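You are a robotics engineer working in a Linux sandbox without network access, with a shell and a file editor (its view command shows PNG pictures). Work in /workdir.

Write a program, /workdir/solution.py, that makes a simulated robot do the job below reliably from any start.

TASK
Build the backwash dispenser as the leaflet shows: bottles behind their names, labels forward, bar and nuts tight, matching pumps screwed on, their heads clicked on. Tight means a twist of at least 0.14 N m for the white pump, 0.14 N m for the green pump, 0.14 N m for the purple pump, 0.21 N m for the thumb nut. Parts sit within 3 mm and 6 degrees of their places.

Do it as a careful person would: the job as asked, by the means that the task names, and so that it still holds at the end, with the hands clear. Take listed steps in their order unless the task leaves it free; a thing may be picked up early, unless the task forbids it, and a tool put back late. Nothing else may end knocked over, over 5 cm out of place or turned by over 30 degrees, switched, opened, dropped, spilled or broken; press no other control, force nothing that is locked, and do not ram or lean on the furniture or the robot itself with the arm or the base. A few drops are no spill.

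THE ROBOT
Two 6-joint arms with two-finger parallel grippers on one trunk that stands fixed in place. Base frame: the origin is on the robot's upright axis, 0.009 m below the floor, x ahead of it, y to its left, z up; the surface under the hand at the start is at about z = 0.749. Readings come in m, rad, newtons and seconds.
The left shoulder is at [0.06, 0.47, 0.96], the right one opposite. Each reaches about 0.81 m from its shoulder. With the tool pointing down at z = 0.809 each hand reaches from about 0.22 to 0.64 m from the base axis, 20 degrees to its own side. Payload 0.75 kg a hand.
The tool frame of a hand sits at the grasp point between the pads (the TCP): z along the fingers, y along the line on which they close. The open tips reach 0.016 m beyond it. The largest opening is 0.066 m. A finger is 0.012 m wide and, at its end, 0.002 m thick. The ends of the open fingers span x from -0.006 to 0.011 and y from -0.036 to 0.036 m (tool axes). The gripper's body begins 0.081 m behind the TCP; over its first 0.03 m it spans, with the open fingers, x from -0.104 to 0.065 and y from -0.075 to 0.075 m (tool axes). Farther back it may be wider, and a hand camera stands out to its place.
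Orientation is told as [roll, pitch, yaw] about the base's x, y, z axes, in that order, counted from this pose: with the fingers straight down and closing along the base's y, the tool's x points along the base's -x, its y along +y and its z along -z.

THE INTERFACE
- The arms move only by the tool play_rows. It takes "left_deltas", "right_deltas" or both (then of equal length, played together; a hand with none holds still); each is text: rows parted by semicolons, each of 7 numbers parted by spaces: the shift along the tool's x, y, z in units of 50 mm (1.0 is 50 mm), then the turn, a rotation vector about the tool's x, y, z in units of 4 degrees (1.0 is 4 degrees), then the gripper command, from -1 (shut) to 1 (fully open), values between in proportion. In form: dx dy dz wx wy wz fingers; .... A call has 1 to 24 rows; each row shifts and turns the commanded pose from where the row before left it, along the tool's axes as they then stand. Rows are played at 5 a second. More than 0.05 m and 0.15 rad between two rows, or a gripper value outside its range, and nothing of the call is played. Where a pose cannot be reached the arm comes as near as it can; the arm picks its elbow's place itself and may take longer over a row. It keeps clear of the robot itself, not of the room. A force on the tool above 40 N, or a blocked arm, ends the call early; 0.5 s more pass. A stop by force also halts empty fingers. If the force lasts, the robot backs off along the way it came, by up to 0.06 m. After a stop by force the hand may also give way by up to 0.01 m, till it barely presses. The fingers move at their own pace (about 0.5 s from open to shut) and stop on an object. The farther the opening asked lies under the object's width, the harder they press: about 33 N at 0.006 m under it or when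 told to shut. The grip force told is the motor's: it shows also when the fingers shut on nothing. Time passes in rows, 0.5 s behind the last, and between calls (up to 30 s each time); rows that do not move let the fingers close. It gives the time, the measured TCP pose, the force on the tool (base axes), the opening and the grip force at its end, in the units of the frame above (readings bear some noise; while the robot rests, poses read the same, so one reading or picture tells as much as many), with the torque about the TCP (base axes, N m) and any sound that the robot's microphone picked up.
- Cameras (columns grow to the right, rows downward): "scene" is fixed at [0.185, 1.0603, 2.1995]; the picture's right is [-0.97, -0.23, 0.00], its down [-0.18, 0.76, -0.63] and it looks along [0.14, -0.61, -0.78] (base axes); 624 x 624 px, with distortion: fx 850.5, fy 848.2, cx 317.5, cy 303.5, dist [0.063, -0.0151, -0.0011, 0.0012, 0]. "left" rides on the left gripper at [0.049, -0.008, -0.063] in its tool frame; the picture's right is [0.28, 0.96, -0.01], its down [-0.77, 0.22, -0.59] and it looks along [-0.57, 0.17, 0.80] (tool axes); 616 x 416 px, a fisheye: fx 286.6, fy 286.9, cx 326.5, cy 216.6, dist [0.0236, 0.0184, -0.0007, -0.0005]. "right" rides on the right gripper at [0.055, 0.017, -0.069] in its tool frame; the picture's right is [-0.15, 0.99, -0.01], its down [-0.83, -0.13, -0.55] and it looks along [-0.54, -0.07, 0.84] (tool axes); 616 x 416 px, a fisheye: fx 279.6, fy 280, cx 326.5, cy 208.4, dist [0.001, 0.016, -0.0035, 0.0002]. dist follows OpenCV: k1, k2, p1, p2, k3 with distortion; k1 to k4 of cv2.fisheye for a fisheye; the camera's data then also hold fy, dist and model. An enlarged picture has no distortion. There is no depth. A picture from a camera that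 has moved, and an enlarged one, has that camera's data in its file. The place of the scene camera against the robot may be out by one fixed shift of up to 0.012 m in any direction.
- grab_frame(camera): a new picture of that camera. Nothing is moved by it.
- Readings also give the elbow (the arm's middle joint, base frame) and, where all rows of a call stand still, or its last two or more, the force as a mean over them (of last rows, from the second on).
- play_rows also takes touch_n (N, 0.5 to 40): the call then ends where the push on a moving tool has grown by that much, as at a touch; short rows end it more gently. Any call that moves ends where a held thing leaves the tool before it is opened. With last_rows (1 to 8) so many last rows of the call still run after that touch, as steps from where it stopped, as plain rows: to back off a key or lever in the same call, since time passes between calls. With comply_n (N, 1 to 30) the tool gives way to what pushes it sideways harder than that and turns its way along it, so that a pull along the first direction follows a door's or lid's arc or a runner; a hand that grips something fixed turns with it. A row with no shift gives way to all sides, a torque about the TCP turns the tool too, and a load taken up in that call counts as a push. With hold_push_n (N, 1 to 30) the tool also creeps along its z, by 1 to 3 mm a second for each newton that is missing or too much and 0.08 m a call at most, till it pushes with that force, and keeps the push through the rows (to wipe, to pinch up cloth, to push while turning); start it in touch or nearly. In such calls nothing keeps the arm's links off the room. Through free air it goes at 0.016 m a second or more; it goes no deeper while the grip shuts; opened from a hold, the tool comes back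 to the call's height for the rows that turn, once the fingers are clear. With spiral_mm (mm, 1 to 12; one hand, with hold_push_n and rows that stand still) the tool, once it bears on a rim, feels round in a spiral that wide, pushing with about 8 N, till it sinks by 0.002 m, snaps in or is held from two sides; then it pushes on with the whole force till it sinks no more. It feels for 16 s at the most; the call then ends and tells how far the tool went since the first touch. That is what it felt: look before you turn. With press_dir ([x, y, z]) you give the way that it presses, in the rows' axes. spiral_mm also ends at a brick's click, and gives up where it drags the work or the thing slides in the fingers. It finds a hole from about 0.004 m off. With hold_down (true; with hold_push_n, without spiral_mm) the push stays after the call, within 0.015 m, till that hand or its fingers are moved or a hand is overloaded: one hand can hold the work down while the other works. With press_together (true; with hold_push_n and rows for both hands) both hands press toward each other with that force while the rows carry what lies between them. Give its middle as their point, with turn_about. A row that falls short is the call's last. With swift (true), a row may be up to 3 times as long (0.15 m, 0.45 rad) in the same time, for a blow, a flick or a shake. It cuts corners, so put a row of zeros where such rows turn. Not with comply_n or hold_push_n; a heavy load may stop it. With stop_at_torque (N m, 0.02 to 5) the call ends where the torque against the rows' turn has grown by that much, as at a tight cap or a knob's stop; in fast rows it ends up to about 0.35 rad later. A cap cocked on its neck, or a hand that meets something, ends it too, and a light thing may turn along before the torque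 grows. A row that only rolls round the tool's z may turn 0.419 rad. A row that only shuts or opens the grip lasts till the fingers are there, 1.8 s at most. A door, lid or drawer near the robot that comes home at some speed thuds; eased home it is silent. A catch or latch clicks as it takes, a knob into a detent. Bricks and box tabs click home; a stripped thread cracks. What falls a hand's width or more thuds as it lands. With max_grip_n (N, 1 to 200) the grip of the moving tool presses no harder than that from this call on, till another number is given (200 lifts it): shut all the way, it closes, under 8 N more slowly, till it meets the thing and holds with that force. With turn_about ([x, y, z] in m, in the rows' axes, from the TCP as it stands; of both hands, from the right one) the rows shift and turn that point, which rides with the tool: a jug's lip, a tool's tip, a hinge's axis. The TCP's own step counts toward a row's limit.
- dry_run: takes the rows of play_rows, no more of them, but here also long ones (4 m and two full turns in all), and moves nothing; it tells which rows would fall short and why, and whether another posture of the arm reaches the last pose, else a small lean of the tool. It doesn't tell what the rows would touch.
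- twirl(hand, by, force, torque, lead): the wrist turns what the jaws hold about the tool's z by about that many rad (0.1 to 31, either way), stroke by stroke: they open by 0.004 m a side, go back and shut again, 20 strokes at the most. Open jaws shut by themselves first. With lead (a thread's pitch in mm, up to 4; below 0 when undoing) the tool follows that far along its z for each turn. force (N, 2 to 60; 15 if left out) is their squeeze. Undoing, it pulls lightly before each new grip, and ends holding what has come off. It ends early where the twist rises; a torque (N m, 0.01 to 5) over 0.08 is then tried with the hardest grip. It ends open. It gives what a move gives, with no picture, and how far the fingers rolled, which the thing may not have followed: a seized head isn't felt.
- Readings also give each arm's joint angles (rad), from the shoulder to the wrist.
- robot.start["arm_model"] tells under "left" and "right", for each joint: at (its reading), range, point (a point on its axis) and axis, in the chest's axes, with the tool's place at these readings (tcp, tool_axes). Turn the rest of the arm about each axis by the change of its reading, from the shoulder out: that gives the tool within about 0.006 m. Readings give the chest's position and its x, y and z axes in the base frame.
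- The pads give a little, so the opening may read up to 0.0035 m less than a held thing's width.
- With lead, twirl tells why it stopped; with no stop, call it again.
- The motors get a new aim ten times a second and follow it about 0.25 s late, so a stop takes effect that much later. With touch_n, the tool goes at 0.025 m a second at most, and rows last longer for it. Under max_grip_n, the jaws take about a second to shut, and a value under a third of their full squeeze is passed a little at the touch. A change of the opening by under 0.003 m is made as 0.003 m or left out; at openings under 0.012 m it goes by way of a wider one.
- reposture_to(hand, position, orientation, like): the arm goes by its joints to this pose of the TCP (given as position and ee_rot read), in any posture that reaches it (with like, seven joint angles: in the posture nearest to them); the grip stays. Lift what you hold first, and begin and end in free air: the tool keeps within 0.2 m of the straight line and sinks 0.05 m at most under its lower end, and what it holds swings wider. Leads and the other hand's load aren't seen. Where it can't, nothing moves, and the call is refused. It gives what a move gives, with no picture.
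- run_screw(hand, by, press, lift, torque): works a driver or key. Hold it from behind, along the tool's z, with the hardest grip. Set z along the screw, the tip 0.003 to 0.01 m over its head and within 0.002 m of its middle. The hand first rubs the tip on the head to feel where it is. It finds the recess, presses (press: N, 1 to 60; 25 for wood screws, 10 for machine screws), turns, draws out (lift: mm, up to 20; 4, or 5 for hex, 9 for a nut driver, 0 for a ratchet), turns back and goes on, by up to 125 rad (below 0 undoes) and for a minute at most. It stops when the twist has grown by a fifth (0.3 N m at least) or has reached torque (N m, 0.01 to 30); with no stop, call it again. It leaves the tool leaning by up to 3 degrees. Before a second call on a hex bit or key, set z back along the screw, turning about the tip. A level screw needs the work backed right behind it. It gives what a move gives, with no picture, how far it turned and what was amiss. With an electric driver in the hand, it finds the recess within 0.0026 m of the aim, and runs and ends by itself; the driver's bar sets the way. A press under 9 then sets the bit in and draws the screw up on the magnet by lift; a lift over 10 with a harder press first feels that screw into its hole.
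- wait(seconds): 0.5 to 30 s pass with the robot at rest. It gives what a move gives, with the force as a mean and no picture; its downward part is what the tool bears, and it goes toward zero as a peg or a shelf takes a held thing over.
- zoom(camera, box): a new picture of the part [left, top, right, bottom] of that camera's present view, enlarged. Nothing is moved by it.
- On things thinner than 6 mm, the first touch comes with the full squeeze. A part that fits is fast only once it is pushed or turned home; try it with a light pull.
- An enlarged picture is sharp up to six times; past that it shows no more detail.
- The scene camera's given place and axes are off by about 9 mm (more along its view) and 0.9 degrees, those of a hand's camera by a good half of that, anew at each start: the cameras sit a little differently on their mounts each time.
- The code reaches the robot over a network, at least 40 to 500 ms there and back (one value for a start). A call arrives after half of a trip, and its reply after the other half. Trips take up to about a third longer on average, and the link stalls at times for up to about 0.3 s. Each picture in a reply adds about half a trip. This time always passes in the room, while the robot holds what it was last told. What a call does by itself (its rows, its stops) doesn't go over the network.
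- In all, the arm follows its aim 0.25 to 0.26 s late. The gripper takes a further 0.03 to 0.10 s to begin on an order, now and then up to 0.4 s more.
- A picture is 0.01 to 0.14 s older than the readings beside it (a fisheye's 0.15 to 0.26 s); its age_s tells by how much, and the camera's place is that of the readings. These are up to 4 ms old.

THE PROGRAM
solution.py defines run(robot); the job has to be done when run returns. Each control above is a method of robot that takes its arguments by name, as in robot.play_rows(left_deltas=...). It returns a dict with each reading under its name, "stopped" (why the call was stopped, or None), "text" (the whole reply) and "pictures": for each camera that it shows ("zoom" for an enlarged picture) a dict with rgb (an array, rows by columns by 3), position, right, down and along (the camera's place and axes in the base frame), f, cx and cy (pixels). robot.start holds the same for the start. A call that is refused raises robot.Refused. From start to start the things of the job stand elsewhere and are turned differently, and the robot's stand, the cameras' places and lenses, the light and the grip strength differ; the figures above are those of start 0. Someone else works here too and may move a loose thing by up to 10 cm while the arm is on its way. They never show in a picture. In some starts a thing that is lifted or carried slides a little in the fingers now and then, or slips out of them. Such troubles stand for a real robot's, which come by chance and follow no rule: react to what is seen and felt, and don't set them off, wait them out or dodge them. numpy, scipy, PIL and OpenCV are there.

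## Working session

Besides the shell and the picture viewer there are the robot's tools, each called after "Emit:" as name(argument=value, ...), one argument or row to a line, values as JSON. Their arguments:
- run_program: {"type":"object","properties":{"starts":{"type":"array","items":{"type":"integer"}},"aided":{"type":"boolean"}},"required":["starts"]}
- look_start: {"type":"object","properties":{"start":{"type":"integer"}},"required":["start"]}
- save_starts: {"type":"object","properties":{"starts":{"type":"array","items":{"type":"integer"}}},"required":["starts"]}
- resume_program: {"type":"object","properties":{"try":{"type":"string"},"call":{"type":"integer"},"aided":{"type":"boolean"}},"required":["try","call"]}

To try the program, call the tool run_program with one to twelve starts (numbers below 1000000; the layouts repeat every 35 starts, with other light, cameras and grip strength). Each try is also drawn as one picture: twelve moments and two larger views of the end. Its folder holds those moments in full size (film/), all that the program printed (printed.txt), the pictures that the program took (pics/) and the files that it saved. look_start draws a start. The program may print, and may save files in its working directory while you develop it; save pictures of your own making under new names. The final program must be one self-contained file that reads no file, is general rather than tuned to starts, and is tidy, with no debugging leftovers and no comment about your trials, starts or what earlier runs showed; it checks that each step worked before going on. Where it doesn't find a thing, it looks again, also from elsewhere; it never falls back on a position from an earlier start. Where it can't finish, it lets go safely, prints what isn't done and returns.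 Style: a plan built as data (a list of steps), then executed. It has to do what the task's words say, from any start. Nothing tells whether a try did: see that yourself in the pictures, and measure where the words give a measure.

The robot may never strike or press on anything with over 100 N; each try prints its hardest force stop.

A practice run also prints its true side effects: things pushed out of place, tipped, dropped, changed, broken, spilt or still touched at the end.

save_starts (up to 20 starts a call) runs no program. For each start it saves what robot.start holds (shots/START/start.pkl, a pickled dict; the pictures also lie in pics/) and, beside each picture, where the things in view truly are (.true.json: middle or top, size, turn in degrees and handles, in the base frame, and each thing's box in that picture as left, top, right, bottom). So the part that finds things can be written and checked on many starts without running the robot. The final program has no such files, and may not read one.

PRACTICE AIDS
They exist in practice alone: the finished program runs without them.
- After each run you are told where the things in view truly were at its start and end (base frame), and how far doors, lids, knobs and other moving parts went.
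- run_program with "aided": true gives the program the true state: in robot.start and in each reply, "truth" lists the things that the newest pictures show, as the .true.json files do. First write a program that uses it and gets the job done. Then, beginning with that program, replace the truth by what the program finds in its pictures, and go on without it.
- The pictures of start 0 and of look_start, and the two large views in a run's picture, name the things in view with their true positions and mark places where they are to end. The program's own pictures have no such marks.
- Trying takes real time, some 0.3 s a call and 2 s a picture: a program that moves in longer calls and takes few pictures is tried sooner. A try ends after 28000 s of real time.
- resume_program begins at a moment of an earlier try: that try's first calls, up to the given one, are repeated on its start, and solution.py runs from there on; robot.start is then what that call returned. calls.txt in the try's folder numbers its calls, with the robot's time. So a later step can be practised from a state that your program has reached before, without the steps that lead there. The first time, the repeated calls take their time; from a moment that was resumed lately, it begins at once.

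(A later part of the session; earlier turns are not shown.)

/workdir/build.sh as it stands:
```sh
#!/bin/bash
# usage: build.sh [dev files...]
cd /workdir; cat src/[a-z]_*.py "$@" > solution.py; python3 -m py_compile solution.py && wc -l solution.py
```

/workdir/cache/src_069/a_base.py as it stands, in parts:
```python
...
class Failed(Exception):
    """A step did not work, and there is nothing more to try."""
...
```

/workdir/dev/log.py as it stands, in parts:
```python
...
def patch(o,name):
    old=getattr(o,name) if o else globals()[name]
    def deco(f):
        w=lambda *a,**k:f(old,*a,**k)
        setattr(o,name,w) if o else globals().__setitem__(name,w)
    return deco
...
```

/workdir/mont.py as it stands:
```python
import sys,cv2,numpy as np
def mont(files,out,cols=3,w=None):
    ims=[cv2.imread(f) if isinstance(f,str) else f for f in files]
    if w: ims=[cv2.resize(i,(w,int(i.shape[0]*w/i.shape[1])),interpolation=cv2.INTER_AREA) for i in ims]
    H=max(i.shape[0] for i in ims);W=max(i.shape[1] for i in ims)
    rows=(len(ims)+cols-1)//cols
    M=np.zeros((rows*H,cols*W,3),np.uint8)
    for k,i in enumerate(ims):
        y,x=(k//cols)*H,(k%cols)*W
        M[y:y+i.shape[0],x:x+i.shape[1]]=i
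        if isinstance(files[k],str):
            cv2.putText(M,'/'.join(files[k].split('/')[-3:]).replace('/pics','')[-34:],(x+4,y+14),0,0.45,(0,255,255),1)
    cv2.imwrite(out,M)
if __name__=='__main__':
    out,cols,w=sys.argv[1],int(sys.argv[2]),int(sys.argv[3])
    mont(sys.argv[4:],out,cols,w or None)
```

View /workdir/runs/069_start183/film.png

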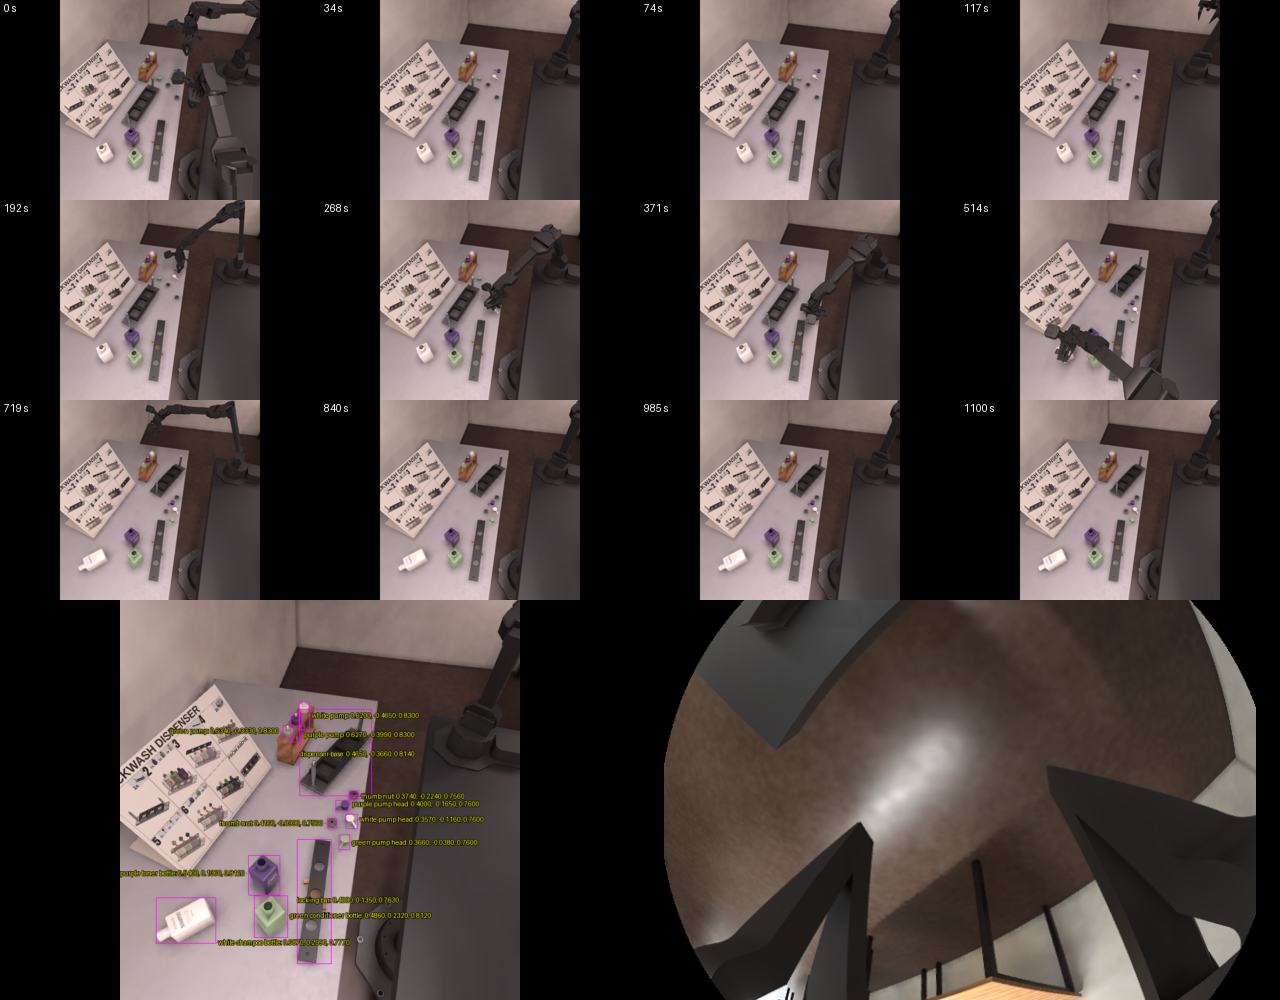

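```bash
cd /workdir; cat src/h_rig.py; sed -n 352,447p src/f_bench.py
```

```text
# ---------------------------------------------------------------- moving about and looking

# ahead, to the arm's own side, lean
SURVEY_STOPS = [(0.30, 0.45, -0.15), (0.52, 0.44, 0.1), (0.47, 0.18, 0.1), (0.31, 0.12, -0.15)]
# shift of the hand to its own side, its yaw, how far to the sides the scene camera looks
SURVEY_VARIANTS = [(0.0, 0.0, 0.33), (-0.1, -0.6, 0.38), (0.06, 0.6, 0.43)]


class Rig:
    """The robot and what it knows of the table."""

    def __init__(self, robot):
        self.arms = [Arm(robot, hand) for hand in HANDS]
        self.scene = Camera(robot, "scene", bystanders=self.arms)
        self.bench = Bench()
        self.views = []  # of the last survey, for as long as nothing has been put elsewhere
        self.tried = []  # the tool's pose at each grip so far
        self.variants = itertools.cycle(SURVEY_VARIANTS)
        self.chance = np.random.default_rng(0)

    def nearest_arm(self, point):
        return min(self.arms, key=lambda arm: arm.distance(point))

    def route(self, arm, goal):
        """The postures on the lowest way to goal that leaves room round the hand and its load."""
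        balls, things = hand_balls(arm.width), self.bench.but(arm.held)
        if arm.held:
            load = apply(arm.hold, arm.held.shape.edges(np.ones(3))[::3] * arm.held.size)
            balls = np.vstack([balls, np.insert(load, 3, 0.0, 1)])

        def shortfall(postures):
            poses = np.array([arm.pose_at(q) for a, b in zip([arm.q] + postures, postures)
                              for q in np.linspace(a, b, int(norm((b - a) * [25, 25, 20, 10, 10, 6])) + 2)])
            room, places = clearance(poses, balls, things, self.bench.height), poses[:, :3, 3]
            near_ends = np.minimum(*(room[end] + 0.2 * norm(places - places[end]) for end in (0, -1)))
            return np.max(np.minimum(0.03, near_ends - 0.003) - room)

        routes = [[goal]]
        escapes = ([], [shifted(arm.pose, [0.07, 0, 0])])  # from under the robot's plate
        heights = self.bench.height + np.arange(0.1, 0.36, 0.04)
        for escape, stretch, height in itertools.product(escapes, (0.58, 0.47), heights):
            routes.append(escape + [arm.drawn_in(shifted(pose, UP * max(height - pose[2, 3], 0)), stretch)
                                    for pose in (escape or [arm.pose]) + [goal]] + [goal])
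        least, best = np.inf, None
        for poses in routes:
            postures = [arm.solve(pose) for pose in poses]
            if all(posture is not None for posture in postures) and (lack := shortfall(postures)) < least - 0.002:
                least, best = lack, postures
            if least <= 0:
                break
        if best is None:
            raise Setback("the place is out of reach")
        return best

    def go(self, arm, goal):
        for _ in range(3):
            if all(arm.swing([posture]) for posture in self.route(arm, goal) if norm(posture - arm.q) > 0.02):
                return
        raise Setback("the arm was stopped on its way")

    def park(self, arm):
        if norm(gap(arm.pose, arm.rest)[:3]) > 0.03:
            self.go(arm, arm.rest)

    def travel(self, arm, goal):
        """Put the other arm away, then take this one to goal."""
        self.park(self.arms[arm is self.arms[0]])
        self.go(arm, goal)

    def approach(self, arm, goal):
        """Travel to a goal close over something. A long move can end a centimetre off, so it ends higher up."""
        self.travel(arm, arm.drawn_in(backed_off(goal, 0.02), 0.585))
        arm.glide(arm.drawn_in(goal, 0.59))

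    def survey(self):
        """Look over the whole table, from other places each time, until all parts are found."""
        bench, in_doubt = self.bench, self.bench.parts
        for strictness, (shift, yaw, spread) in zip((1.0, 0.95, 0.9, 0.8), self.variants):
            self.views = []
            for arm in self.arms:
                side = SIDE[arm.hand]
                for ahead, aside, lean in SURVEY_STOPS:
                    self.travel(arm, arm.drawn_in(tool_pose([ahead, side * (aside + shift), 1.03], side * yaw, lean)))
                    if arm.fingers < 1:
                        arm.set_opening(FULL_OPENING)
                    self.views.append(arm.camera.wide())
            self.park(self.arms[-1])
            self.views += [self.scene.look([x, y, bench.height + 0.04] + STAR * [0.17, 0.2, 0.05])
                           for x in (0.34, 0.56) for y in (-spread, 0, spread)]
            if bench.base.pose is not None:
                bench.confirm(self.views, in_doubt or list(bench.missing), strictness)
            in_doubt = []
            overhead = Overhead(self.views)
            bench.find_standing(overhead, ["base"], strictness)
            if bench.base in bench.missing:
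                continue
            if bench.is_known:
                for part in list(bench.missing):
                    self.track_down(part, overhead, strictness)
            else:
                bench.find_standing(overhead, KINDS, strictness)
            if not bench.missing:
                return overhead
        raise Failed(f"the {bench.missing[0]} is nowhere to be seen")

    def track_down(self, part, overhead, strictness):
        """Look closely, from all round, at one place after another where a lost part may be."""
        bench = self.bench
        hints = bench.hints_at(part, overhead)
        places = [hint.middle for hint in hints[:3]] + Stain(bench, overhead.views, part).blots()[:4]
        places = [place for k, place in enumerate(places) if all(norm(place - other) > 0.02 for other in places[:k])]
        best, best_support = None, strictness * 0.7 * KINDS[part.kind].shows
        for place in places:
            reach = np.clip(1.3 * norm(part.shape.points - part.core).max(), 0.06, 0.17)
            views = [self.face_view(place + 0.005 * STAR, heading(angle), reach) for angle in (np.pi, 1.2, -1.2)]
            self.views = [*self.views, *filter(None, views), self.scene.look(place + reach * STAR)]
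            support, found = bench.search_at(part, self.views, place, hints)
            if support > best_support:
                best, best_support = found, support
            if support > KINDS[part.kind].shows:
                break
        if best:
            bench.enter(part, best)
            bench.proves_overturned(part, self.views)

    def level(self, views):
        """Tip the frame that the calibration gave until the table is level in it."""
        turn, self.bench.height = self.bench.lean()
        for arm in self.arms:
            origin = frame(arm.chain.points[0])
            arm.errors[12:] = gap(origin, turn @ arm.foot() @ origin)[:5]
        self.scene.errors = gap(self.scene.told, turn @ self.scene.pose)
        for thing in self.bench.things:
            tipped = turn @ thing.pose
            thing.pose = tipped if thing.kind == "leaflet" else frame(tipped[:3, 3], thing.pose[:3, :3])
        for view in views:
            view.place()

    def face_view(self, points, normal, margin=0.0):
        """A view of points on an upright face, from the best place that a hand can get to. None if there is none."""
        count, middle, options = 6000, points.mean(0), []
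        for arm in self.arms:
            poses = self.chance.choice(ATTITUDES.reshape(-1, 4, 4), count)
            in_picture = unit(self.chance.uniform([-0.25, -0.5, 1], [0.25, -0.25, 1], (count, 3)))
            sight = np.einsum("nij,nj->ni", poses[:, :3, :3], in_picture @ arm.mount[:3, :3].T)
            distance = self.chance.uniform(0.2, 0.35, count)
            poses[:, :3, 3] = middle - sight * distance[:, None] - poses[:, :3, :3] @ arm.mount[:3, 3]
            merit = np.minimum(-sight @ normal, 0.6) - 0.05 * arm.strain(poses) - distance
            usable = np.isfinite(merit) & (-sight @ normal > 0.16) & (poses[:, 0, 3] > 0.2)
            poses, merit = poses[usable], merit[usable]
            free = clearance(poses, hand_balls(arm.width), self.bench.things, self.bench.height) > 0.035
            options += zip(merit[free], itertools.repeat(arm), poses[free])
        options.sort(key=lambda option: -option[0])
        for misses, (_, arm, pose) in itertools.product((0.01 * STAR, [0 * UP]), options[:300]):
            previews = (arm.camera.preview(shifted(pose, miss)) for miss in misses)
            in_sight = all(view.sees(points, self.bench.things).mean() > 0.9 for view in previews)
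            if in_sight and arm.solve(pose) is not None:
                self.travel(arm, pose)
                return arm.camera.look(middle + np.vstack([1.3 * (points - middle), margin * STAR]))
        return None

    def lookout(self, arm, pose, thing):
        """A pose to one side of the given one from which much of the thing shows, past the hand's load."""
        back, others = unit(pose[:3, 0] * [1, 1, 0]), self.bench.but(arm.held)

        def merit(option):
            view = arm.camera.preview(option)
            shift = option[:3, 3] - pose[:3, 3]
            shown = view.sees(thing.outer(thing.shape.edges(view.eye)), others).mean()
            return 0.4 * np.log(shown + 0.02) + 5 * min(abs(np.cross(back, shift)[2]), 0.035) - 2 * norm(shift)

        return max((arm.drawn_in(shifted(pose, behind * back + aside * side * np.cross(UP, back)))
                    for behind in (0, 0.03, 0.07, 0.11) for aside in (0.04, 0.08, 0.12) for side in (-1, 1)), key=merit)

    def spot(self, arm, thing, spread):
        """Look at the thing from where the hand is, and fit it. False if it isn't there."""
        views = [arm.camera.look_at(thing, 0.02 if thing.kind == "head" else 0.004 + 2.5 * spread[0, 0])]
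        return self.bench.make_out(thing, views, spread)

    def spot_base(self, arm):
        """See where the base has got to, after it was pulled or twisted."""
        bench = self.bench
        views = [arm.camera.wide(), self.scene.look_at(bench.base, 0.05)]
        guesses = [bench.base.at(x, y, 0) for x in (0, -20, 20) for y in (0, -15, 15)]
        return bench.refit(bench.base, views, leeway(0.007, 0.001, 0.05), guesses) \
            and bench.refit(bench.base, views, leeway(0.002, 0.0003, 0.012))

    def see_hold(self, arm):
        """See how the held thing lies in the fingers. False if it can't be made out."""
        thing = arm.held
        thing.pose = arm.pose @ arm.hold
        view = arm.camera.look_at(thing, 0.008)
        view.carried = []
        axes, pads = arm.pose[:3, :3], apply(arm.pose, [PAD, 0, TIP / 2])
        spread = np.zeros((7, 7))
        spread[:3, :3], spread[3:6, 3:6] = axes * [0.0015, 0.0005, 0.0015], axes * [0.008, 0.03, 0.03]
        spread[:3, 3:6] = -skew(thing.place - pads) @ spread[3:6, 3:6]
        guesses = [thing.pose] + [shifted(thing.pose, -UP * drop) for drop in (0.004, 0.008, 0.012)]
        for axis in (axes[:, 1], thing.pose[:3, 2])[:1 + (thing.kind == "bottle")]:
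            guesses += [frame(pads, rot(angle * axis)) @ frame(-pads) @ thing.pose
                        for angle in (-0.4, -0.3, -0.2, -0.1, 0.1, 0.2, 0.3, 0.4)]
        seen = any(self.bench.refit(thing, [view], share * spread, guesses, 0.5, 0.08) for share in (1, 4))
        arm.hold = inverse(arm.pose) @ thing.pose
        return seen

    def check_hold(self, arm):
        if not self.see_hold(arm):
            raise Setback(f"the {arm.held} doesn't lie in the fingers as it should")
        """Find missing parts that stand as laid out. Of several kinds that fit in one place, the best seen wins."""
        sightings = [sighting for kind in kinds if any(part.kind == kind for part in self.missing)
                     for sighting in self.search(overhead, kind, self.waiting(kind))]
        for support, found in sorted(sightings, key=lambda sighting: -sighting[0]):
            wanted = [part for part in self.missing if (part.kind, part.colour) == (found.kind, found.colour)]
            if wanted and support > strictness * KINDS[found.kind].shows and self.has_room_for(found):
                self.enter(wanted[0], found)

    def hints_at(self, part, overhead):
        """What on the table looks somewhat like the part, standing or lying, the likeliest first."""
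        kind = KINDS[part.kind]
        stances = [self.waiting(part.kind)] + [resting(part.kind, self.size, *fall) for fall in kind.falls]
        sightings = [sighting for stance in stances for sighting in self.search(overhead, part.kind, stance)]
        return [found for support, found in sorted(sightings, key=lambda sighting: -sighting[0])
                if support > 0.75 * kind.shows and found.colour == part.colour]

    def confirm(self, views, parts, strictness):
        """See which of these parts, as far as they are loose, are still about where they were last seen."""
        for part in parts:
            if part.pose is not None and not part.mounted and not part.is_over_seat:
                least = strictness * KINDS[part.kind].shows if part in self.missing else BORNE_OUT
                spread = leeway(0.008, 0.001, 0.05) if part is self.base else leeway(0.002, 0.001, 0.02)
                self.missing = [other for other in self.missing if other is not part]
                if not self.refit(part, views, spread, least=least):
                    self.lose(part)

    def lose(self, *parts):
        """Note that these parts have to be looked for. One that is fast on the base is wherever the base is."""
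        for part in (self.base if part.engaged else part for part in parts):
            if part not in self.missing:
                part.mounted = False
                self.missing.append(part)

    def enter(self, part, found):
        """Note where a part was found. The first sight of some parts also tells of what they stand on."""
        first_sight = part.pose is None
        if first_sight:
            part.pose, part.size = found.pose, found.size
        if first_sight and part is self.base:
            self.height, self.size = part.place[2], part.size
            for stud in self.all("stud"):
                stud.pose, stud.size = stud.seat, part.size
        if first_sight and part.kind == "bar":
            self.fixtures["rest"] = Thing("rest", part.at(0, 0, -12), self.size, Shape().rod(0, 58, 0, 10))
        if "stand" not in self.fixtures and all(pump.pose is not None for pump in self.all("pump")):
            feet = np.array([pump.at(0, 0, -100)[:3, 3] for pump in self.all("pump")])
            shape = Shape().box([-95, -22, 0], [95, 22, 99]).box([-95, -30, 0], [95, 30, 8])
            pose = frame(feet.mean(0), rot_z(bearing(feet[0] - feet[1])))
            self.fixtures["stand"] = Thing("stand", pose, self.size, shape)
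        if (period := KINDS[part.kind].period) and not found.has_fallen:  # of turns that look alike, take the least
            turn = yaw_of(part.pose) - yaw_of(found.pose)
            found.pose = found.pose @ frame(axes=rot_z(turn - wrap(turn, period)))
        self.move(part, found.pose)
        self.missing.remove(part)
        part.prints = np.zeros(4)

    def find_leaflet(self, points):
        """The leaflet bears most of the feature points: it is the slab that they span."""
        points = points[(points[:, 2] > self.height + 0.02) & (norm(points[:, :2]) < 1.2)]
        points = in_one_plane(points)
        normal = normal_of(points) * -np.sign(normal_of(points)[0])
        across = unit(np.cross(UP, normal))
        pose = frame(points.mean(0), np.c_[across, np.cross(normal, across), normal])
        low, high = np.percentile(apply(inverse(pose), points) * 1000, [0.5, 99.5], axis=0)
        blank = max(25, 420 - (high - low)[0])
        shape = Shape().box(low - [blank, 200, 120], high + [blank, 25, 0])
        self.fixtures["leaflet"] = Thing("leaflet", pose, shape=shape)

    def find_edges(self, overhead):
        """The table's near edge is the clearest long line with all things behind it. Its sides are square to that."""
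        edges = overhead.edges(self.height) * (overhead.places[..., 0] > 0.2)  # not the robot's own plate
        across, middle = np.float32(np.pad(-edges.real, ((0, 1), (1, 1)))), np.array([0.45, 0.0, 0.0])

        def clearness(angle, offset, span=0.5):
            places = middle + (offset - middle @ heading(angle)) * heading(angle) \
                + np.linspace(-span, span, 100)[:, None] * heading(angle + np.pi / 2)
            cells = (places[:, :2] - Overhead.CORNER)[:, ::-1] / Overhead.CELL
            return np.cos(2 * angle) * sample(across, cells + [1, 0]).mean()

        def offsets(angle):
            return min(part.place @ heading(angle) for part in self.parts) - np.arange(0.02, 0.45, 0.002)

        lines = [(angle, offset) for angle in np.arange(-0.25, 0.25, 0.004) for offset in offsets(angle)]
        inward, near = max(lines, key=lambda line: clearness(*line))
        left = inward + np.pi / 2
        side = max(offsets(left), key=lambda at: clearness(left, at, 0.2) + clearness(left, at + TABLE_WIDTH, 0.2))
        right_edge = heading(left) - UP * side
        self.edges = np.array([heading(inward) - UP * near, right_edge, UP * TABLE_WIDTH - right_edge])

    def lean(self):
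        """The turn about the table's middle that makes it level, going by the feet of the things on it."""
        feet = np.array([thing.at(0, 0, -KINDS[thing.kind].waits_at)[:3, 3] for thing in self.parts
                         if thing.kind in ("base", "bottle", "pump", "head", "nut")])
        middle = feet.mean(0)
        slope = np.linalg.lstsq((feet - middle)[:, :2], (feet - middle)[:, 2], rcond=None)[0]
        return frame(middle, rot([-slope[1], slope[0], 0])) @ frame(-middle), middle[2]
```

```bash
cd /workdir && cat pm.py; ls runs/069_start183/pics | grep png | tr '\n' ' ' | cut -c1-3000; awk '$2>500 && $2<560' runs/069_start183/calls.txt | tr '\n' ';' | cut -c1-1500
```

```text
# pm.py run_start cols width call call ...   (a-b for ranges): pictures by call number
import sys,glob,cv2,re
from mont import mont
def pics(r):
    calls=[int(l.split()[0]) for l in open('runs/%s/calls.txt'%r) if 'zoom' in l]
    files=sorted(glob.glob('runs/%s/pics/*_zoom.png'%r),key=lambda f:int(f.split('/')[-1].split('_')[0]))
    return dict(zip(calls[-len(files):],files))
if __name__=='__main__':
    P=pics(sys.argv[1]); w=int(sys.argv[3]); ims=[]
    for a in sys.argv[4:]:
        lo,hi=(list(map(int,a.split('-')))*2)[:2] if '-' in a else (int(a),int(a))
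        for c in P:
            if lo<=c<=hi:
                im=cv2.imread(P[c]); im=cv2.resize((255*(im/255.)**.75).astype('uint8'),(w,w),interpolation=cv2.INTER_AREA); cv2.putText(im,str(c),(4,16),0,.6,(0,255,255),2); ims.append(im)
    mont(ims,'/tmp/a.png',int(sys.argv[2]))
000_left.png 000_right.png 000_scene.png 004_zoom.png 007_zoom.png 009_zoom.png 012_zoom.png 014_zoom.png 017_zoom.png 019_zoom.png 022_zoom.png 029_zoom.png 031_zoom.png 034_zoom.png 036_zoom.png 039_zoom.png 041_zoom.png 044_zoom.png 046_zoom.png 050_zoom.png 051_zoom.png 055_zoom.png 057_zoom.png 060_zoom.png 062_zoom.png 068_zoom.png 070_zoom.png 073_zoom.png 075_zoom.png 079_zoom.png 080_zoom.png 081_zoom.png 082_zoom.png 083_zoom.png 084_zoom.png 089_zoom.png 099_zoom.png 106_zoom.png 127_zoom.png 132_zoom.png 145_zoom.png 152_zoom.png 170_zoom.png 174_zoom.png 188_zoom.png 195_zoom.png 211_zoom.png 215_zoom.png 230_zoom.png 237_zoom.png 257_zoom.png 261_zoom.png 275_zoom.png 280_zoom.png 323_zoom.png 324_zoom.png 329_zoom.png 364_zoom.png 365_zoom.png 369_zoom.png 372_zoom.png 380_zoom.png 402_zoom.png 405_zoom.png 407_zoom.png 409_zoom.png 414_zoom.png 416_zoom.png 418_zoom.png 420_zoom.png 424_zoom.png 425_zoom.png 426_zoom.png 427_zoom.png 428_zoom.png 429_zoom.png 432_zoom.png 434_zoom.png 437_zoom.png 438_zoom.png 441_zoom.png 443_zoom.png 448_zoom.png 449_zoom.png 456_zoom.png 458_zoom.png 460_zoom.png 462_zoom.png 466_zoom.png 468_zoom.png 470_zoom.png 473_zoom.png 476_zoom.png 477_zoom.png 478_zoom.png 479_zoom.png 480_zoom.png 481_zoom.png 484_zoom.png 486_zoom.png 493_zoom.png 494_zoom.png 502_zoom.png 507_zoom.png 513_zoom.png 514_zoom.png 518_zoom.png 520_zoom.png 523_zoom.png 524_zoom.png 529_zoom.png 531_zoom.png 535_zoom.png 536_zoom.png 542_zoom.png 546_zoom.png 551_zoom.png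 552_zoom.png 556_zoom.png 558_zoom.png 561_zoom.png 563_zoom.png 567_zoom.png 569_zoom.png 571_zoom.png 573_zoom.png 576_zoom.png 577_zoom.png 578_zoom.png 579_zoom.png 580_zoom.png 581_zoom.png 584_zoom.png 587_zoom.png 591_zoom.png 592_zoom.png 594_zoom.png 596_zoom.png 601_zoom.png 602_zoom.png 607_zoom.png 609_zoom.png 611_zoom.png 613_zoom.png 617_zoom.png 619_zoom.png 621_zoom.png 623_zoom.png 626_zoom.png 627_zoom.png 628_zoom.png 629_zoom.png 630_zoom.png 631_zoom.png 635_zoom.png 637_zoom.png 639_zoom.png 640_zoom.png 642_zoom.png 644_zoom.png 650_zoom.png 651_zoom.png 
333 501.3 s play_rows;334 504.7 s play_rows;335 510.1 s play_rows;336 512.5 s play_rows;337 513.7 s play_rows;338 513.7 s zoom;339 514.8 s play_rows;340 515.8 s play_rows;341 516.7 s play_rows;342 517.5 s play_rows;343 518.4 s play_rows;344 519.4 s play_rows;345 520.1 s play_rows;346 520.9 s play_rows;347 521.7 s play_rows;348 522.7 s play_rows;349 523.6 s play_rows;350 524.4 s play_rows;351 525.8 s play_rows;352 527.0 s play_rows;353 529.3 s play_rows;354 530.8 s wait;355 532.4 s play_rows;356 533.8 s play_rows;357 535.6 s play_rows;358 539.0 s play_rows;359 540.3 s play_rows;360 540.4 s zoom;361 543.1 s play_rows;362 543.1 s zoom;363 546.0 s play_rows;364 546.1 s zoom;365 548.3 s play_rows;366 548.4 s zoom;367 553.8 s play_rows;368 556.4 s play_rows;
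```

```bash
cd /workdir && sed -n 95,297p src/f_bench.py
```

```text
        return list(poses[np.sort(np.unique(np.round(5 * poses[:, :3, 2]), axis=0, return_index=True)[1])[:count]])


def swing_of(thing):
    """How freely a search may turn the thing about each of its axes: the less, the farther it reaches from it."""
    squares = np.mean((thing.shape.points - thing.core) ** 2, 0)
    return np.minimum(0.03 / np.sqrt(squares.sum() - squares), 1)


def free_play(thing):
    """The spread for fitting a thing that may lie in any way."""
    spread = leeway(0.004, 0.004)
    spread[3:6, 3:6] = 0.15 * thing.pose[:3, :3] * swing_of(thing)
    return spread


def varied(thing, chance):
    """A pose that might have been mistaken for the thing's."""
    turn = rot([np.pi * (chance.random() < 0.3), 0, 0]) @ rot(chance.normal(0, [0.2, 0.2, 0.8]) * swing_of(thing) ** 2)
    shift = chance.normal(0, 0.003, 3)
    if thing.kind == "bar":  # one of its holes looks like the next
        shift[0] += chance.integers(-1, 2) * thing.size * PITCH / 1000
    return thing.pose @ frame(thing.core + shift, turn) @ frame(-thing.core)


LABEL = np.stack(np.meshgrid(np.arange(-16, 17), -26, np.arange(46, 76)), -1)[0] / 1000


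def bottle_side(bottle, side):
    """Points where a label would be on that side of the bottle, counted from the front, and the side's normal."""
    turn = rot_z(side * np.pi / 2)
    return bottle.outer(LABEL.reshape(-1, 3) @ turn.T), -bottle.pose[:3, :3] @ turn[:, 1]


def lettering(bottle, side, views, others):
    """From -1 (blank) to 1 (printed), what the views show of a side of a bottle. Coarse or grazing ones count less."""
    points, normal = bottle_side(bottle, side)
    total, weight = 0.0, 0.0
    for view in views:
        way = view.eye - points.mean(0)
        seen = cv2.erode(np.uint8(view.sees(points, others)).reshape(LABEL.shape[:2]), np.ones((11, 11))).ravel() > 0
        detail = view.f * (way @ normal) / (way @ way)
        trust = np.clip((detail - 200) / 250, 0, 1) * np.clip((unit(way) @ normal - 0.1) / 0.25, 0, 1)
        if trust and seen.mean() > 0.7:
            patch = sample(view.log, view.project(points)).mean(-1).reshape(LABEL.shape[:2])
            fine = np.percentile(np.abs(patch - cv2.GaussianBlur(patch, (0, 0), 2.5)).ravel()[seen], 65)
            total, weight = total + trust * np.clip((fine - 0.015) / 0.007, -1, 1), weight + trust
    return total / max(weight, 1)


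def face_spout_forward(head, views, others):
    """Turn the head's frame to where the spout shows, between two edges, if that is clearly not at its front."""
    spout = Shape()
    for side in (-1, 1):
        spout.line([0, -14, 16.7], [0, -28, 16.7], 10, 2.9 * side)

    def clearness(pose):
        trial, total = Thing("spout", pose, head.size, spout), 0.0
        for view in views:
            points = trial.outer(spout.edges(trial.inner(view.eye)))
            seen, pixels = view.sees(points, others).reshape(2, -1).all(0), view.project(points)
            reach = 2 + int(0.0005 * view.f / norm(view.eye - head.place))
            clear = nearest_edges(view, pixels, unit(pixels - np.roll(pixels, 10, 0)), reach)[1].reshape(2, -1)
            cap_and_spout = np.vstack([head.outer([0, 0, 0.018]), points.reshape(2, -1, 3).mean(0)])
            paint = sample(view.log, view.project(cap_and_spout))
            total += np.sum(seen * clear.min(0) / (1 + norm(paint[1:] - paint[0]) ** 2))
        return total

    views = [view for view in views if view.sees(head.outer(head.shape.points)).any()]
    best = max((head.pose @ frame(axes=rot_z(yaw)) for yaw in np.arange(0, 2 * np.pi, 0.06)), key=clearness)
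    if clearness(best) > 1.2 * clearness(head.pose) + 1:
        head.pose = best


def name_plates(base, side):
    """Points on the three name plates, were they on that side (-1: front, 1: back) of the base."""
    return np.array([base.outer(np.array([[slot * PITCH + x, side * 36.1, z] for x in range(-28, 29, 4)
                                          for z in (18, 22, 26)]) / 1000) for slot in (-1, 0, 1)])


def colours_of_names(base, side, view, things):
    """The colours of the name plates on that side of the base, along its x. None if none show there."""
    values = [np.median(greenness(plate, view, things)) for plate in name_plates(base, side)]
    if not np.diff(np.sort(values)).min() > 0.06:
        return None
    return [sorted(GREENNESS, key=GREENNESS.get)[rank] for rank in np.argsort(np.argsort(values))]


def normal_of(points):
    return np.linalg.svd(points - points.mean(0), full_matrices=False)[2][2]


def in_one_plane(points):
    """The largest set of the points that lies in one plane."""
    chance = np.random.default_rng(0)
    trios = (chance.choice(points, 3, replace=False) for _ in range(300))
    return max((points[np.abs((points - trio[0]) @ normal_of(trio)) < 0.005] for trio in trios), key=len)


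class Bench:
    """The table and all that is known to stand on it."""

    def __init__(self):
        self.height, self.size = 0.74, 1.0
        self.edges = np.zeros((0, 3))  # a place (x, y, 1) times a row is its distance in from an edge of the table
        robot = Shape().box([-600, -130, 812], [600, 360, 842]).rod(-470, 70, 842, 1000).rod(470, 70, 842, 1000)
        self.fixtures = {"robot": Thing("robot", frame([0.06, 0, 0], rot_z(np.pi / 2)), shape=robot)}
        self.parts = [Thing(kind) for kind in ("base", "bar", "stud", "stud", "nut", "nut")]
        self.parts += [Thing(kind, colour=colour) for kind in PAINTED_RING for colour in GREENNESS]
        self.base = self.one("base")
        for part in self.parts[1:]:
            host = {"pump": "bottle", "head": "pump"}.get(part.kind)
            part.host = self.one(host, part.colour) if host else self.base
        for stud, nut, along in zip(self.all("stud"), self.all("nut"), (-POST, POST)):
            stud.along, stud.mounted, nut.host = along, True, stud
        self.missing = [part for part in self.parts if not part.mounted]

    @property
    def things(self):
        unplaced = self.missing + (self.riders(self.base) if self.base in self.missing else [])
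        return [*self.fixtures.values(), *(part for part in self.parts if part not in unplaced)]

    @property
    def is_known(self):
        return all(part.pose is not None for part in self.parts)

    def all(self, kind):
        return [part for part in self.parts if part.kind == kind]

    def one(self, kind, colour=None):
        return next(part for part in self.all(kind) if part.colour == colour)

    def but(self, *things):
        return [thing for thing in self.things if thing not in things]

    def riders(self, thing):
        """All that is mounted on the thing, or on what is mounted on it."""
        direct = [part for part in self.parts if part.mounted and part.host is thing]
        return direct + [rider for part in direct for rider in self.riders(part)]

    def move(self, thing, pose):
        for rider in self.riders(thing):
            rider.pose = pose @ inverse(thing.pose) @ rider.pose
        thing.pose = pose

    def refit(self, thing, views, spread, guesses=(), least=BORNE_OUT, head_start=0.015):
        """Fit the thing to the views, from its pose or from the guesses, of which the first gets a head start.

        False, and no change, if the views don't show it.
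        """
        shape, others = thing.shape, self.but(thing)
        if thing is self.base and all(bottle.mounted for bottle in self.all("bottle")) and not self.one("bar").mounted:
            shape, others = loaded_base_shape(), self.but(thing, *self.all("bottle"))
        trials = [Thing(thing.kind, pose, thing.size, shape) for pose in guesses or [thing.pose]]
        supports = [fit(trial, views, spread, others) for trial in trials]
        seen = max(supports) > least
        if seen:
            supports[0] += head_start
            self.move(thing, trials[np.argmax(supports)].pose)
        return seen

    def make_out(self, thing, views, spread):
        """Refit a thing that stands free. A head may have spun round. False if it isn't as it was thought to be."""
        if thing.kind == "head" and self.refit(thing, views, spread):
            face_spout_forward(thing, views, self.but(thing))
            spread = spread * [0.3, 0.3, 0.3, 1, 1, 1, 1]
        return self.refit(thing, views, spread) and not self.proves_overturned(thing, views)

    def proves_overturned(self, thing, views):
        """A nut on its head passes for a standing one, so it counts as standing only if that fits clearly better."""
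        if thing.kind != "nut" or thing.has_fallen or thing.is_over_seat:
            return False
        overturned = thing.pose @ frame(thing.core, rot([np.pi, 0, 0])) @ frame(-thing.core)
        self.refit(thing, views, 0.35 * free_play(thing), [overturned, thing.pose], head_start=0.07)
        return thing.has_fallen

    def in_from_edge(self, points):
        return np.min(points[..., :2] @ self.edges[:, :2].T + self.edges[:, 2], -1, initial=1.0)

    def places(self, spacing):
        """A grid of places on the table."""
        grid = np.stack(np.meshgrid(np.arange(0.27, 0.63, spacing), np.arange(-0.55, 0.56, spacing), self.height), -1)
        return grid[self.in_from_edge(grid) > 0.01]

    def has_room_for(self, thing):
        core = thing.outer([[0, 0, 0.01]])
        return self.in_from_edge(core)[0] > -0.02 and all(other.distance(core)[0] > 0.006 for other in self.things)

    def search(self, overhead, kind, stance):
        """What may be things of a kind that rest in that stance, clear of the known things, and how well each shows."""
        spread = leeway(0.003, 0.003, 0.04) if tilt_of(stance) < 0.1 else leeway(0.003, 0.001, 0.08, 0.02)
        if self.base.pose is None:
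            spread = leeway(0.008, 0.008, 0.04, size=0.05)
        poses = overhead.candidates(kind, shifted(stance, UP * self.height), self.size)
        trials = filter(self.has_room_for, (Thing(kind, pose, self.size) for pose in poses))
        for thing in itertools.islice(trials, 3 if kind in ("base", "bar") else 20):
            if fit(thing, overhead.views, spread, self.things) > 0.5 * BORNE_OUT:
                if kind == "head":
                    face_spout_forward(thing, overhead.views, self.things)
                support = fit(thing, overhead.views, 0.3 * spread, self.things)
                thing.colour = self.colour_of(thing, overhead.views)
                yield support * self.in_sight(thing, overhead.views), thing
```

```bash
cd /workdir && python3 pm.py 069_start183 7 200 385-410 435-505 && sed -n 1,95p src/f_bench.py; grep -n "KINDS = " -A 14 src/d_model.py; sed -n '/^class Overhead/,$p' src/e_fit.py
```

```text
# ---------------------------------------------------------------- what stands on the table

GREENNESS = {"white": 0.01, "green": 0.18, "purple": -0.22}  # beyond that of the table
TINTS = np.float32([[1 / 3, 1 / 3, 1 / 3], [-0.5, 1, -0.5], [1, 0, -1]]).T  # brighter, greener, redder than the table
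PAINTS = {"white": (0.35, 0.01, 0.075), "green": (-0.05, 0.19, 0.08), "purple": (-0.35, -0.26, -0.18),
          "bar": (-0.9, 0, -0.03)}
PAINTED_RING = {"bottle": (17, 86), "pump": (9, 11), "head": (7, 13)}  # radius and height of a ring inside it, mm
TABLE_WIDTH = 1.295
BORNE_OUT = 0.42  # the least share of a thing's edges that has to show


def greenness(points, view, things):
    """How much greener than grey each of the points looks that the view shows."""
    return sample(view.log, view.project(points))[view.sees(points, things)] @ TINTS[:, 1]


def likeness(tint, paint):
    return np.exp(-0.5 * np.sum(((tint - paint) / ([0.18, 0.02, 0.025] + 0.22 * np.abs(paint))) ** 2, -1))


def painted(view, part, table):
    """How much each pixel looks like the part, going by the given points on the table. A nut only glitters."""
    if part.kind == "nut":
        grey, width = view.log.mean(-1), 0.008 * view.f / np.median(norm(table - view.eye))
        glitter = cv2.GaussianBlur(np.abs(grey - cv2.GaussianBlur(grey, (0, 0), width / 4)), (0, 0), width / 3)
        return np.clip((glitter - np.median(sample(glitter, view.project(table)))) / 0.025, 0, 1)
    tint = (view.log - np.median(sample(view.log, view.project(table)), 0)) @ TINTS
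    paint = likeness(tint, PAINTS[part.colour or part.kind])
    return paint / (paint + likeness(tint, np.zeros(3)) + 0.01)


class Stain:
    """For each cell of the room over the table, how surely the views show a part's paint there on no known thing."""

    CELL = 0.004
    CELLS = (150, 360, 44)

    def __init__(self, bench, views, part):
        points = part.shape.edges(np.array([10.0, 0, 0])) * part.size
        points = points[norm(points - part.core) < (0.02 if part.kind == "pump" else 1)]  # its tube is bare
        self.points, self.core = points - 0.002 * unit(points - part.core), part.core
        self.radius = min(np.median(norm(self.points - part.core)), 0.04)
        self.corner, self.cells = np.array([0.15, -0.72, bench.height - self.CELL]), np.zeros(self.CELLS, np.float32)
        floor = self.corner + self.CELL * np.insert(np.stack(np.indices(self.CELLS[:2]), -1), 2, 1, -1)
        over_table = bench.in_from_edge(floor) > 0.012
        propped = np.minimum(bench.base.distance(floor), bench.fixtures["stand"].distance(floor)) < 0.05
        self.within = over_table[..., None] & (propped[..., None] | (np.arange(self.CELLS[2]) < 16))
        table = floor[over_table][::7]
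        for view in views:
            votes = self.votes(view, part, table[view.sees(table, bench.things)], bench.things)
            votes /= sum(norm(other.eye - view.eye) < 0.001 for other in views) ** 0.3
            for level in range(1, self.CELLS[2]):
                corner = self.corner + UP * level * self.CELL
                self.cells[..., level] += view.from_above(votes, corner, self.CELL, self.CELLS[:2])
        self.cells = np.clip(self.cells / 3, -1, 1)

    @staticmethod
    def votes(view, part, table, things):
        if len(table) < 20:
            return np.zeros(view.free.shape, np.float32)
        covered, explained = np.zeros((2, *view.free.shape), np.uint8)
        for thing in things:
            alike = part.colour in (None, thing.colour) or thing.kind == "leaflet" \
                or part.colour == "white" and thing.kind in ("pump", "nut")
            for hull, mask in itertools.product(thing.shape.hulls, [covered] + [explained] * alike):
                view.fill(mask, thing.outer(hull), 1)
        paint = painted(view, part, table)
        return np.float32(view.free * (paint * (1 - explained) - (1 - paint) * (1.5 - 1.3 * covered)))

    def under(self, poses):
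        """How much paint lies where the part would be, for each of the poses."""
        cells = np.moveaxis(carried(poses, self.points) - self.corner, -1, 0) / self.CELL
        return ndimage.map_coordinates(self.cells, cells, order=1, cval=-1).mean(-1)

    def blots(self):
        """The middles of blots of about the part's size, the strongest first."""
        cells = np.maximum(self.cells, 0) ** 2 * self.within
        blurred = ndimage.gaussian_filter(cells, 0.6 * self.radius / self.CELL, mode="constant")
        peaks = np.argwhere((blurred == ndimage.maximum_filter(blurred, 15)) & (blurred > 0.02))
        return list(self.corner + self.CELL * peaks[np.argsort(-blurred[tuple(peaks.T)])])

    def poses(self, middle, count):
        """Poses, each unlike the others, that lay the part into the blot at middle."""
        chance = np.random.default_rng(0)
        poses, merits = np.array([frame(middle)] * 300), np.full(300, -np.inf)
        for scatter in np.geomspace(3, 0.02, 70):
            trials = poses.copy()
            trials[:, :3, :3] = poses[:, :3, :3] @ Rotation.from_rotvec(chance.normal(0, scatter, (300, 3))).as_matrix()
            trials[:, :3, 3] += chance.normal(0, 0.02 * min(scatter, 0.3), (300, 3))
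            found = self.under(trials @ frame(-self.core))
            poses[found > merits], merits = trials[found > merits], np.maximum(found, merits)
        poses = poses[np.argsort(-merits)] @ frame(-self.core)
        return list(poses[np.sort(np.unique(np.round(5 * poses[:, :3, 2]), axis=0, return_index=True)[1])[:count]])
174:KINDS = {
175-    "base": Kind(base_shape(), np.pi, 0.5, 16, 0, None, []),
176-    "stud": Kind(stud_shape(), 0, None, 6, None, 109, []),
177-    "bottle": Kind(bottle_shape(), np.pi / 2, 0.5, 48, 0, 12, [(0, np.pi / 2)]),
178-    "bar": Kind(bar_shape(), np.pi, 0.62, 3, 12, BAR_SEAT, [(0, 0)]),
179-    "pump": Kind(pump_shape(), 0, 0.48, 9, 100, 105, [(0, np.pi / 2)]),
180-    "head": Kind(head_shape(), 2 * np.pi, 0.57, 11, 0, 25.3, [(0.3, 1.48), (np.pi - 0.3, 1.48), (0, np.pi)]),
181-    "nut": Kind(nut_shape(), 0, 0.61, 8.7, 0, 0, [(0, np.pi / 2), (0, np.pi)]),
182-}
183-
184-
185-def resting(kind, size, turn, tilt):
186-    """The pose of a thing that rests on the table, turned and tilted so, against the place under its foot."""
187-    axes = rot([0, tilt, 0]) @ rot_z(turn)
188-    return frame(UP * size * KINDS[kind].shape.depth(axes[2]), axes)
class Overhead:
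    """The edges of several views, laid over one another on level planes. They agree where an edge has that height."""

    CELL = 0.002
    CORNER = np.array([0.1, -0.72])
    CELLS = (384, 720)

    def __init__(self, views):
        self.views, self.spectra = views, {}
        self.places = self.CORNER + self.CELL * np.stack(np.indices(self.CELLS), -1)

    def flat(self, view, z):
        """The view's picture on the plane at height z, and how much it counts in each cell."""
        image, free = (view.from_above(image, [*self.CORNER, z], self.CELL, self.CELLS)
                       for image in (view.log, view.free))
        way = np.insert(self.places[4::8, 4::8], 2, z, axis=-1) - view.eye
        detail = np.clip(0.001 * view.f * -way[..., 2] / norm(way) ** 2, 0, 1) * (way @ view.pose[:3, 2] > 0.02)
        return image, free * cv2.resize(np.float32(detail ** 2), self.CELLS[::-1])

    def edges(self, z):
        """For each cell a complex number: its size is the edge's clearness, its angle twice the edge's direction."""
        total, weights = np.zeros(self.CELLS, np.complex64), 0.3
        for view in self.views:
            image, weight = self.flat(view, z)
            gx, gy = (cv2.Sobel(image, -1, *order, scale=1 / 8) for order in ((0, 1), (1, 0)))
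            xx, yy, xy = (cv2.transform(product, np.ones((1, 3))) for product in (gx * gx, gy * gy, gx * gy))
            share = weight / (xx + yy + (2 * FAINT) ** 2)
            total.real += (yy - xx) * share
            total.imag -= 2 * xy * share
            weights = weights + weight
        return total / weights

    def candidates(self, kind, stance, size):
        """Likely poses of a kind of thing, best first: the stance, turned about the upright and shifted about."""
        shape, sky = KINDS[kind].shape, 10 * stance[2, :3]
        period = KINDS[kind].period if abs(stance[2, 2]) > 0.9 else 2 * np.pi
        points, tangents = apply(stance, size * shape.edges(sky)), shape.tangents @ stance[:3, :3].T
        on_top = (np.abs(tangents[:, 2]) < 0.6) & ~shape.hides(shape.edges(sky), sky, -0.001)
        layers = np.round((points[on_top, 2].max() - points[:, 2]) / 0.005)
        found, counts = np.unique(layers[on_top], return_counts=True)
        levels = {round(np.median(points[level, 2]), 3): level
                  for level in (on_top & (layers == layer) for layer in found[counts > 0.3 * counts.max()])}
        for z in levels.keys() - self.spectra.keys():
            self.spectra[z] = fft.fft2(self.edges(z))
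        strokes = (tangents @ [1, 1j, 0]) ** 2
        grain = strokes[np.any(list(levels.values()), axis=0)].mean()
        strokes *= 1 - (abs(sky[2]) < 9) * (strokes * grain.conj()).real  # so that a mere line doesn't pass for it
        best, best_yaw = np.zeros(self.CELLS, np.float32), np.zeros(self.CELLS)
        for yaw in np.arange(0, period + 1e-6, 0.009 / np.ptp(points[:, :2], axis=0).max()):
            spectrum = 0
            for z, level in levels.items():
                cells = np.round(points[level] @ rot_z(yaw).T / self.CELL).astype(int)
                stencil = np.zeros(self.CELLS, np.complex64)
                np.add.at(stencil, tuple(cells.T[:2]), strokes[level] * np.exp(2j * yaw))
                spectrum = spectrum + self.spectra[z] * fft.fft2(stencil).conj()
            score = fft.ifft2(spectrum).real
            best_yaw[score > best] = yaw
            best = np.maximum(best, score)
        peaks = sorted(zip(*np.nonzero((best == ndimage.maximum_filter(best, 13)) & (best > 0.2 * best.max()))),
                       key=lambda cell: -best[cell])
        return (frame([*self.places[cell], 0], rot_z(best_yaw[cell])) @ stance for cell in peaks)
```

View /tmp/a.png

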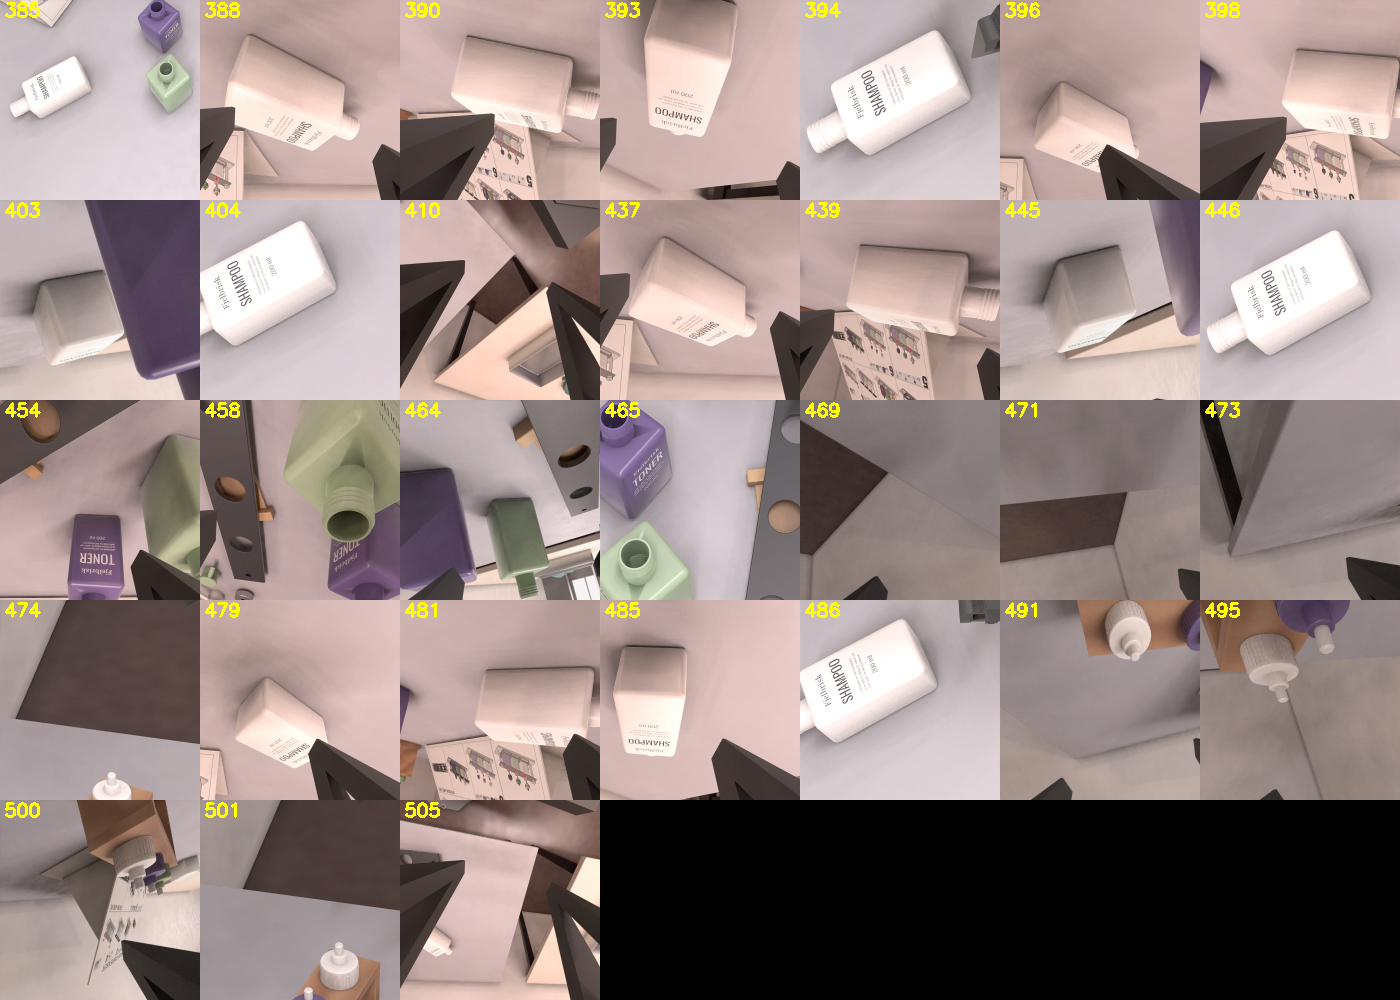

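```bash
cd /workdir && cat > dev/stop2.py <<'E'
@patch(None,'plan_pulls')
def _(old,*a): raise Failed('stop')
E
./build.sh dev/log.py dev/stop2.py
```

```text
2961 solution.py
```

Emit:
run_program(
  starts=[183],
  aided=true,
)

```text
start 183: the program ran to its end; ended at 175 s after 80 calls; force stops 0; side effects: none; picture: runs/070_start183/film.png
truly, at the start (base frame, m): dispenser base middle [0.574, -0.104, 0.814], turned 80.0 degrees; white shampoo bottle middle [0.639, 0.249, 0.812], turned -42.0 degrees; green conditioner bottle middle [0.486, 0.232, 0.812], turned 148.0 degrees; purple toner bottle middle [0.54, 0.136, 0.812], turned -111.0 degrees; locking bar middle [0.4, 0.135, 0.763], turned 99.0 degrees; white pump middle [0.62, -0.465, 0.83], turned 10.0 degrees; white pump head middle [0.422, -0.391, 0.76], turned -121.0 degrees; green pump middle [0.634, -0.333, 0.83], turned 143.0 degrees; green pump head middle [0.539, -0.346, 0.76], turned 113.0 degrees; purple pump middle [0.627, -0.399, 0.83], turned -150.0 degrees; purple pump head middle [0.426, -0.464, 0.76], turned 105.0 degrees; thumb nut middle [0.457, -0.312, 0.756], turned -101.0 degrees; thumb nut middle [0.374, -0.224, 0.756], turned -86.0 degrees; bar rest middle [0.404, 0.132, 0.754], turned -67.0 degrees; pump stand middle [0.627, -0.399, 0.802], turned -96.0 degrees
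truly, at the end (base frame, m): dispenser base middle [0.574, -0.104, 0.814], turned 80.0 degrees; white shampoo bottle middle [0.639, 0.249, 0.812], turned -42.0 degrees; green conditioner bottle middle [0.486, 0.232, 0.812], turned 148.0 degrees; purple toner bottle middle [0.54, 0.136, 0.812], turned -111.0 degrees; locking bar middle [0.4, 0.135, 0.763], turned 99.0 degrees; white pump middle [0.62, -0.465, 0.83], turned 10.0 degrees; white pump head middle [0.422, -0.391, 0.76], turned -121.0 degrees; green pump middle [0.634, -0.333, 0.83], turned 143.0 degrees; green pump head middle [0.539, -0.346, 0.76], turned 113.0 degrees; purple pump middle [0.627, -0.399, 0.83], turned -150.0 degrees; purple pump head middle [0.426, -0.464, 0.76], turned 105.0 degrees; thumb nut middle [0.457, -0.312, 0.756], turned -101.0 degrees; thumb nut middle [0.374, -0.224, 0.756], turned -86.0 degrees
('Stopped: stop. Not done: bring the base within reach; read the names on the base; stand the white bottle beh
```

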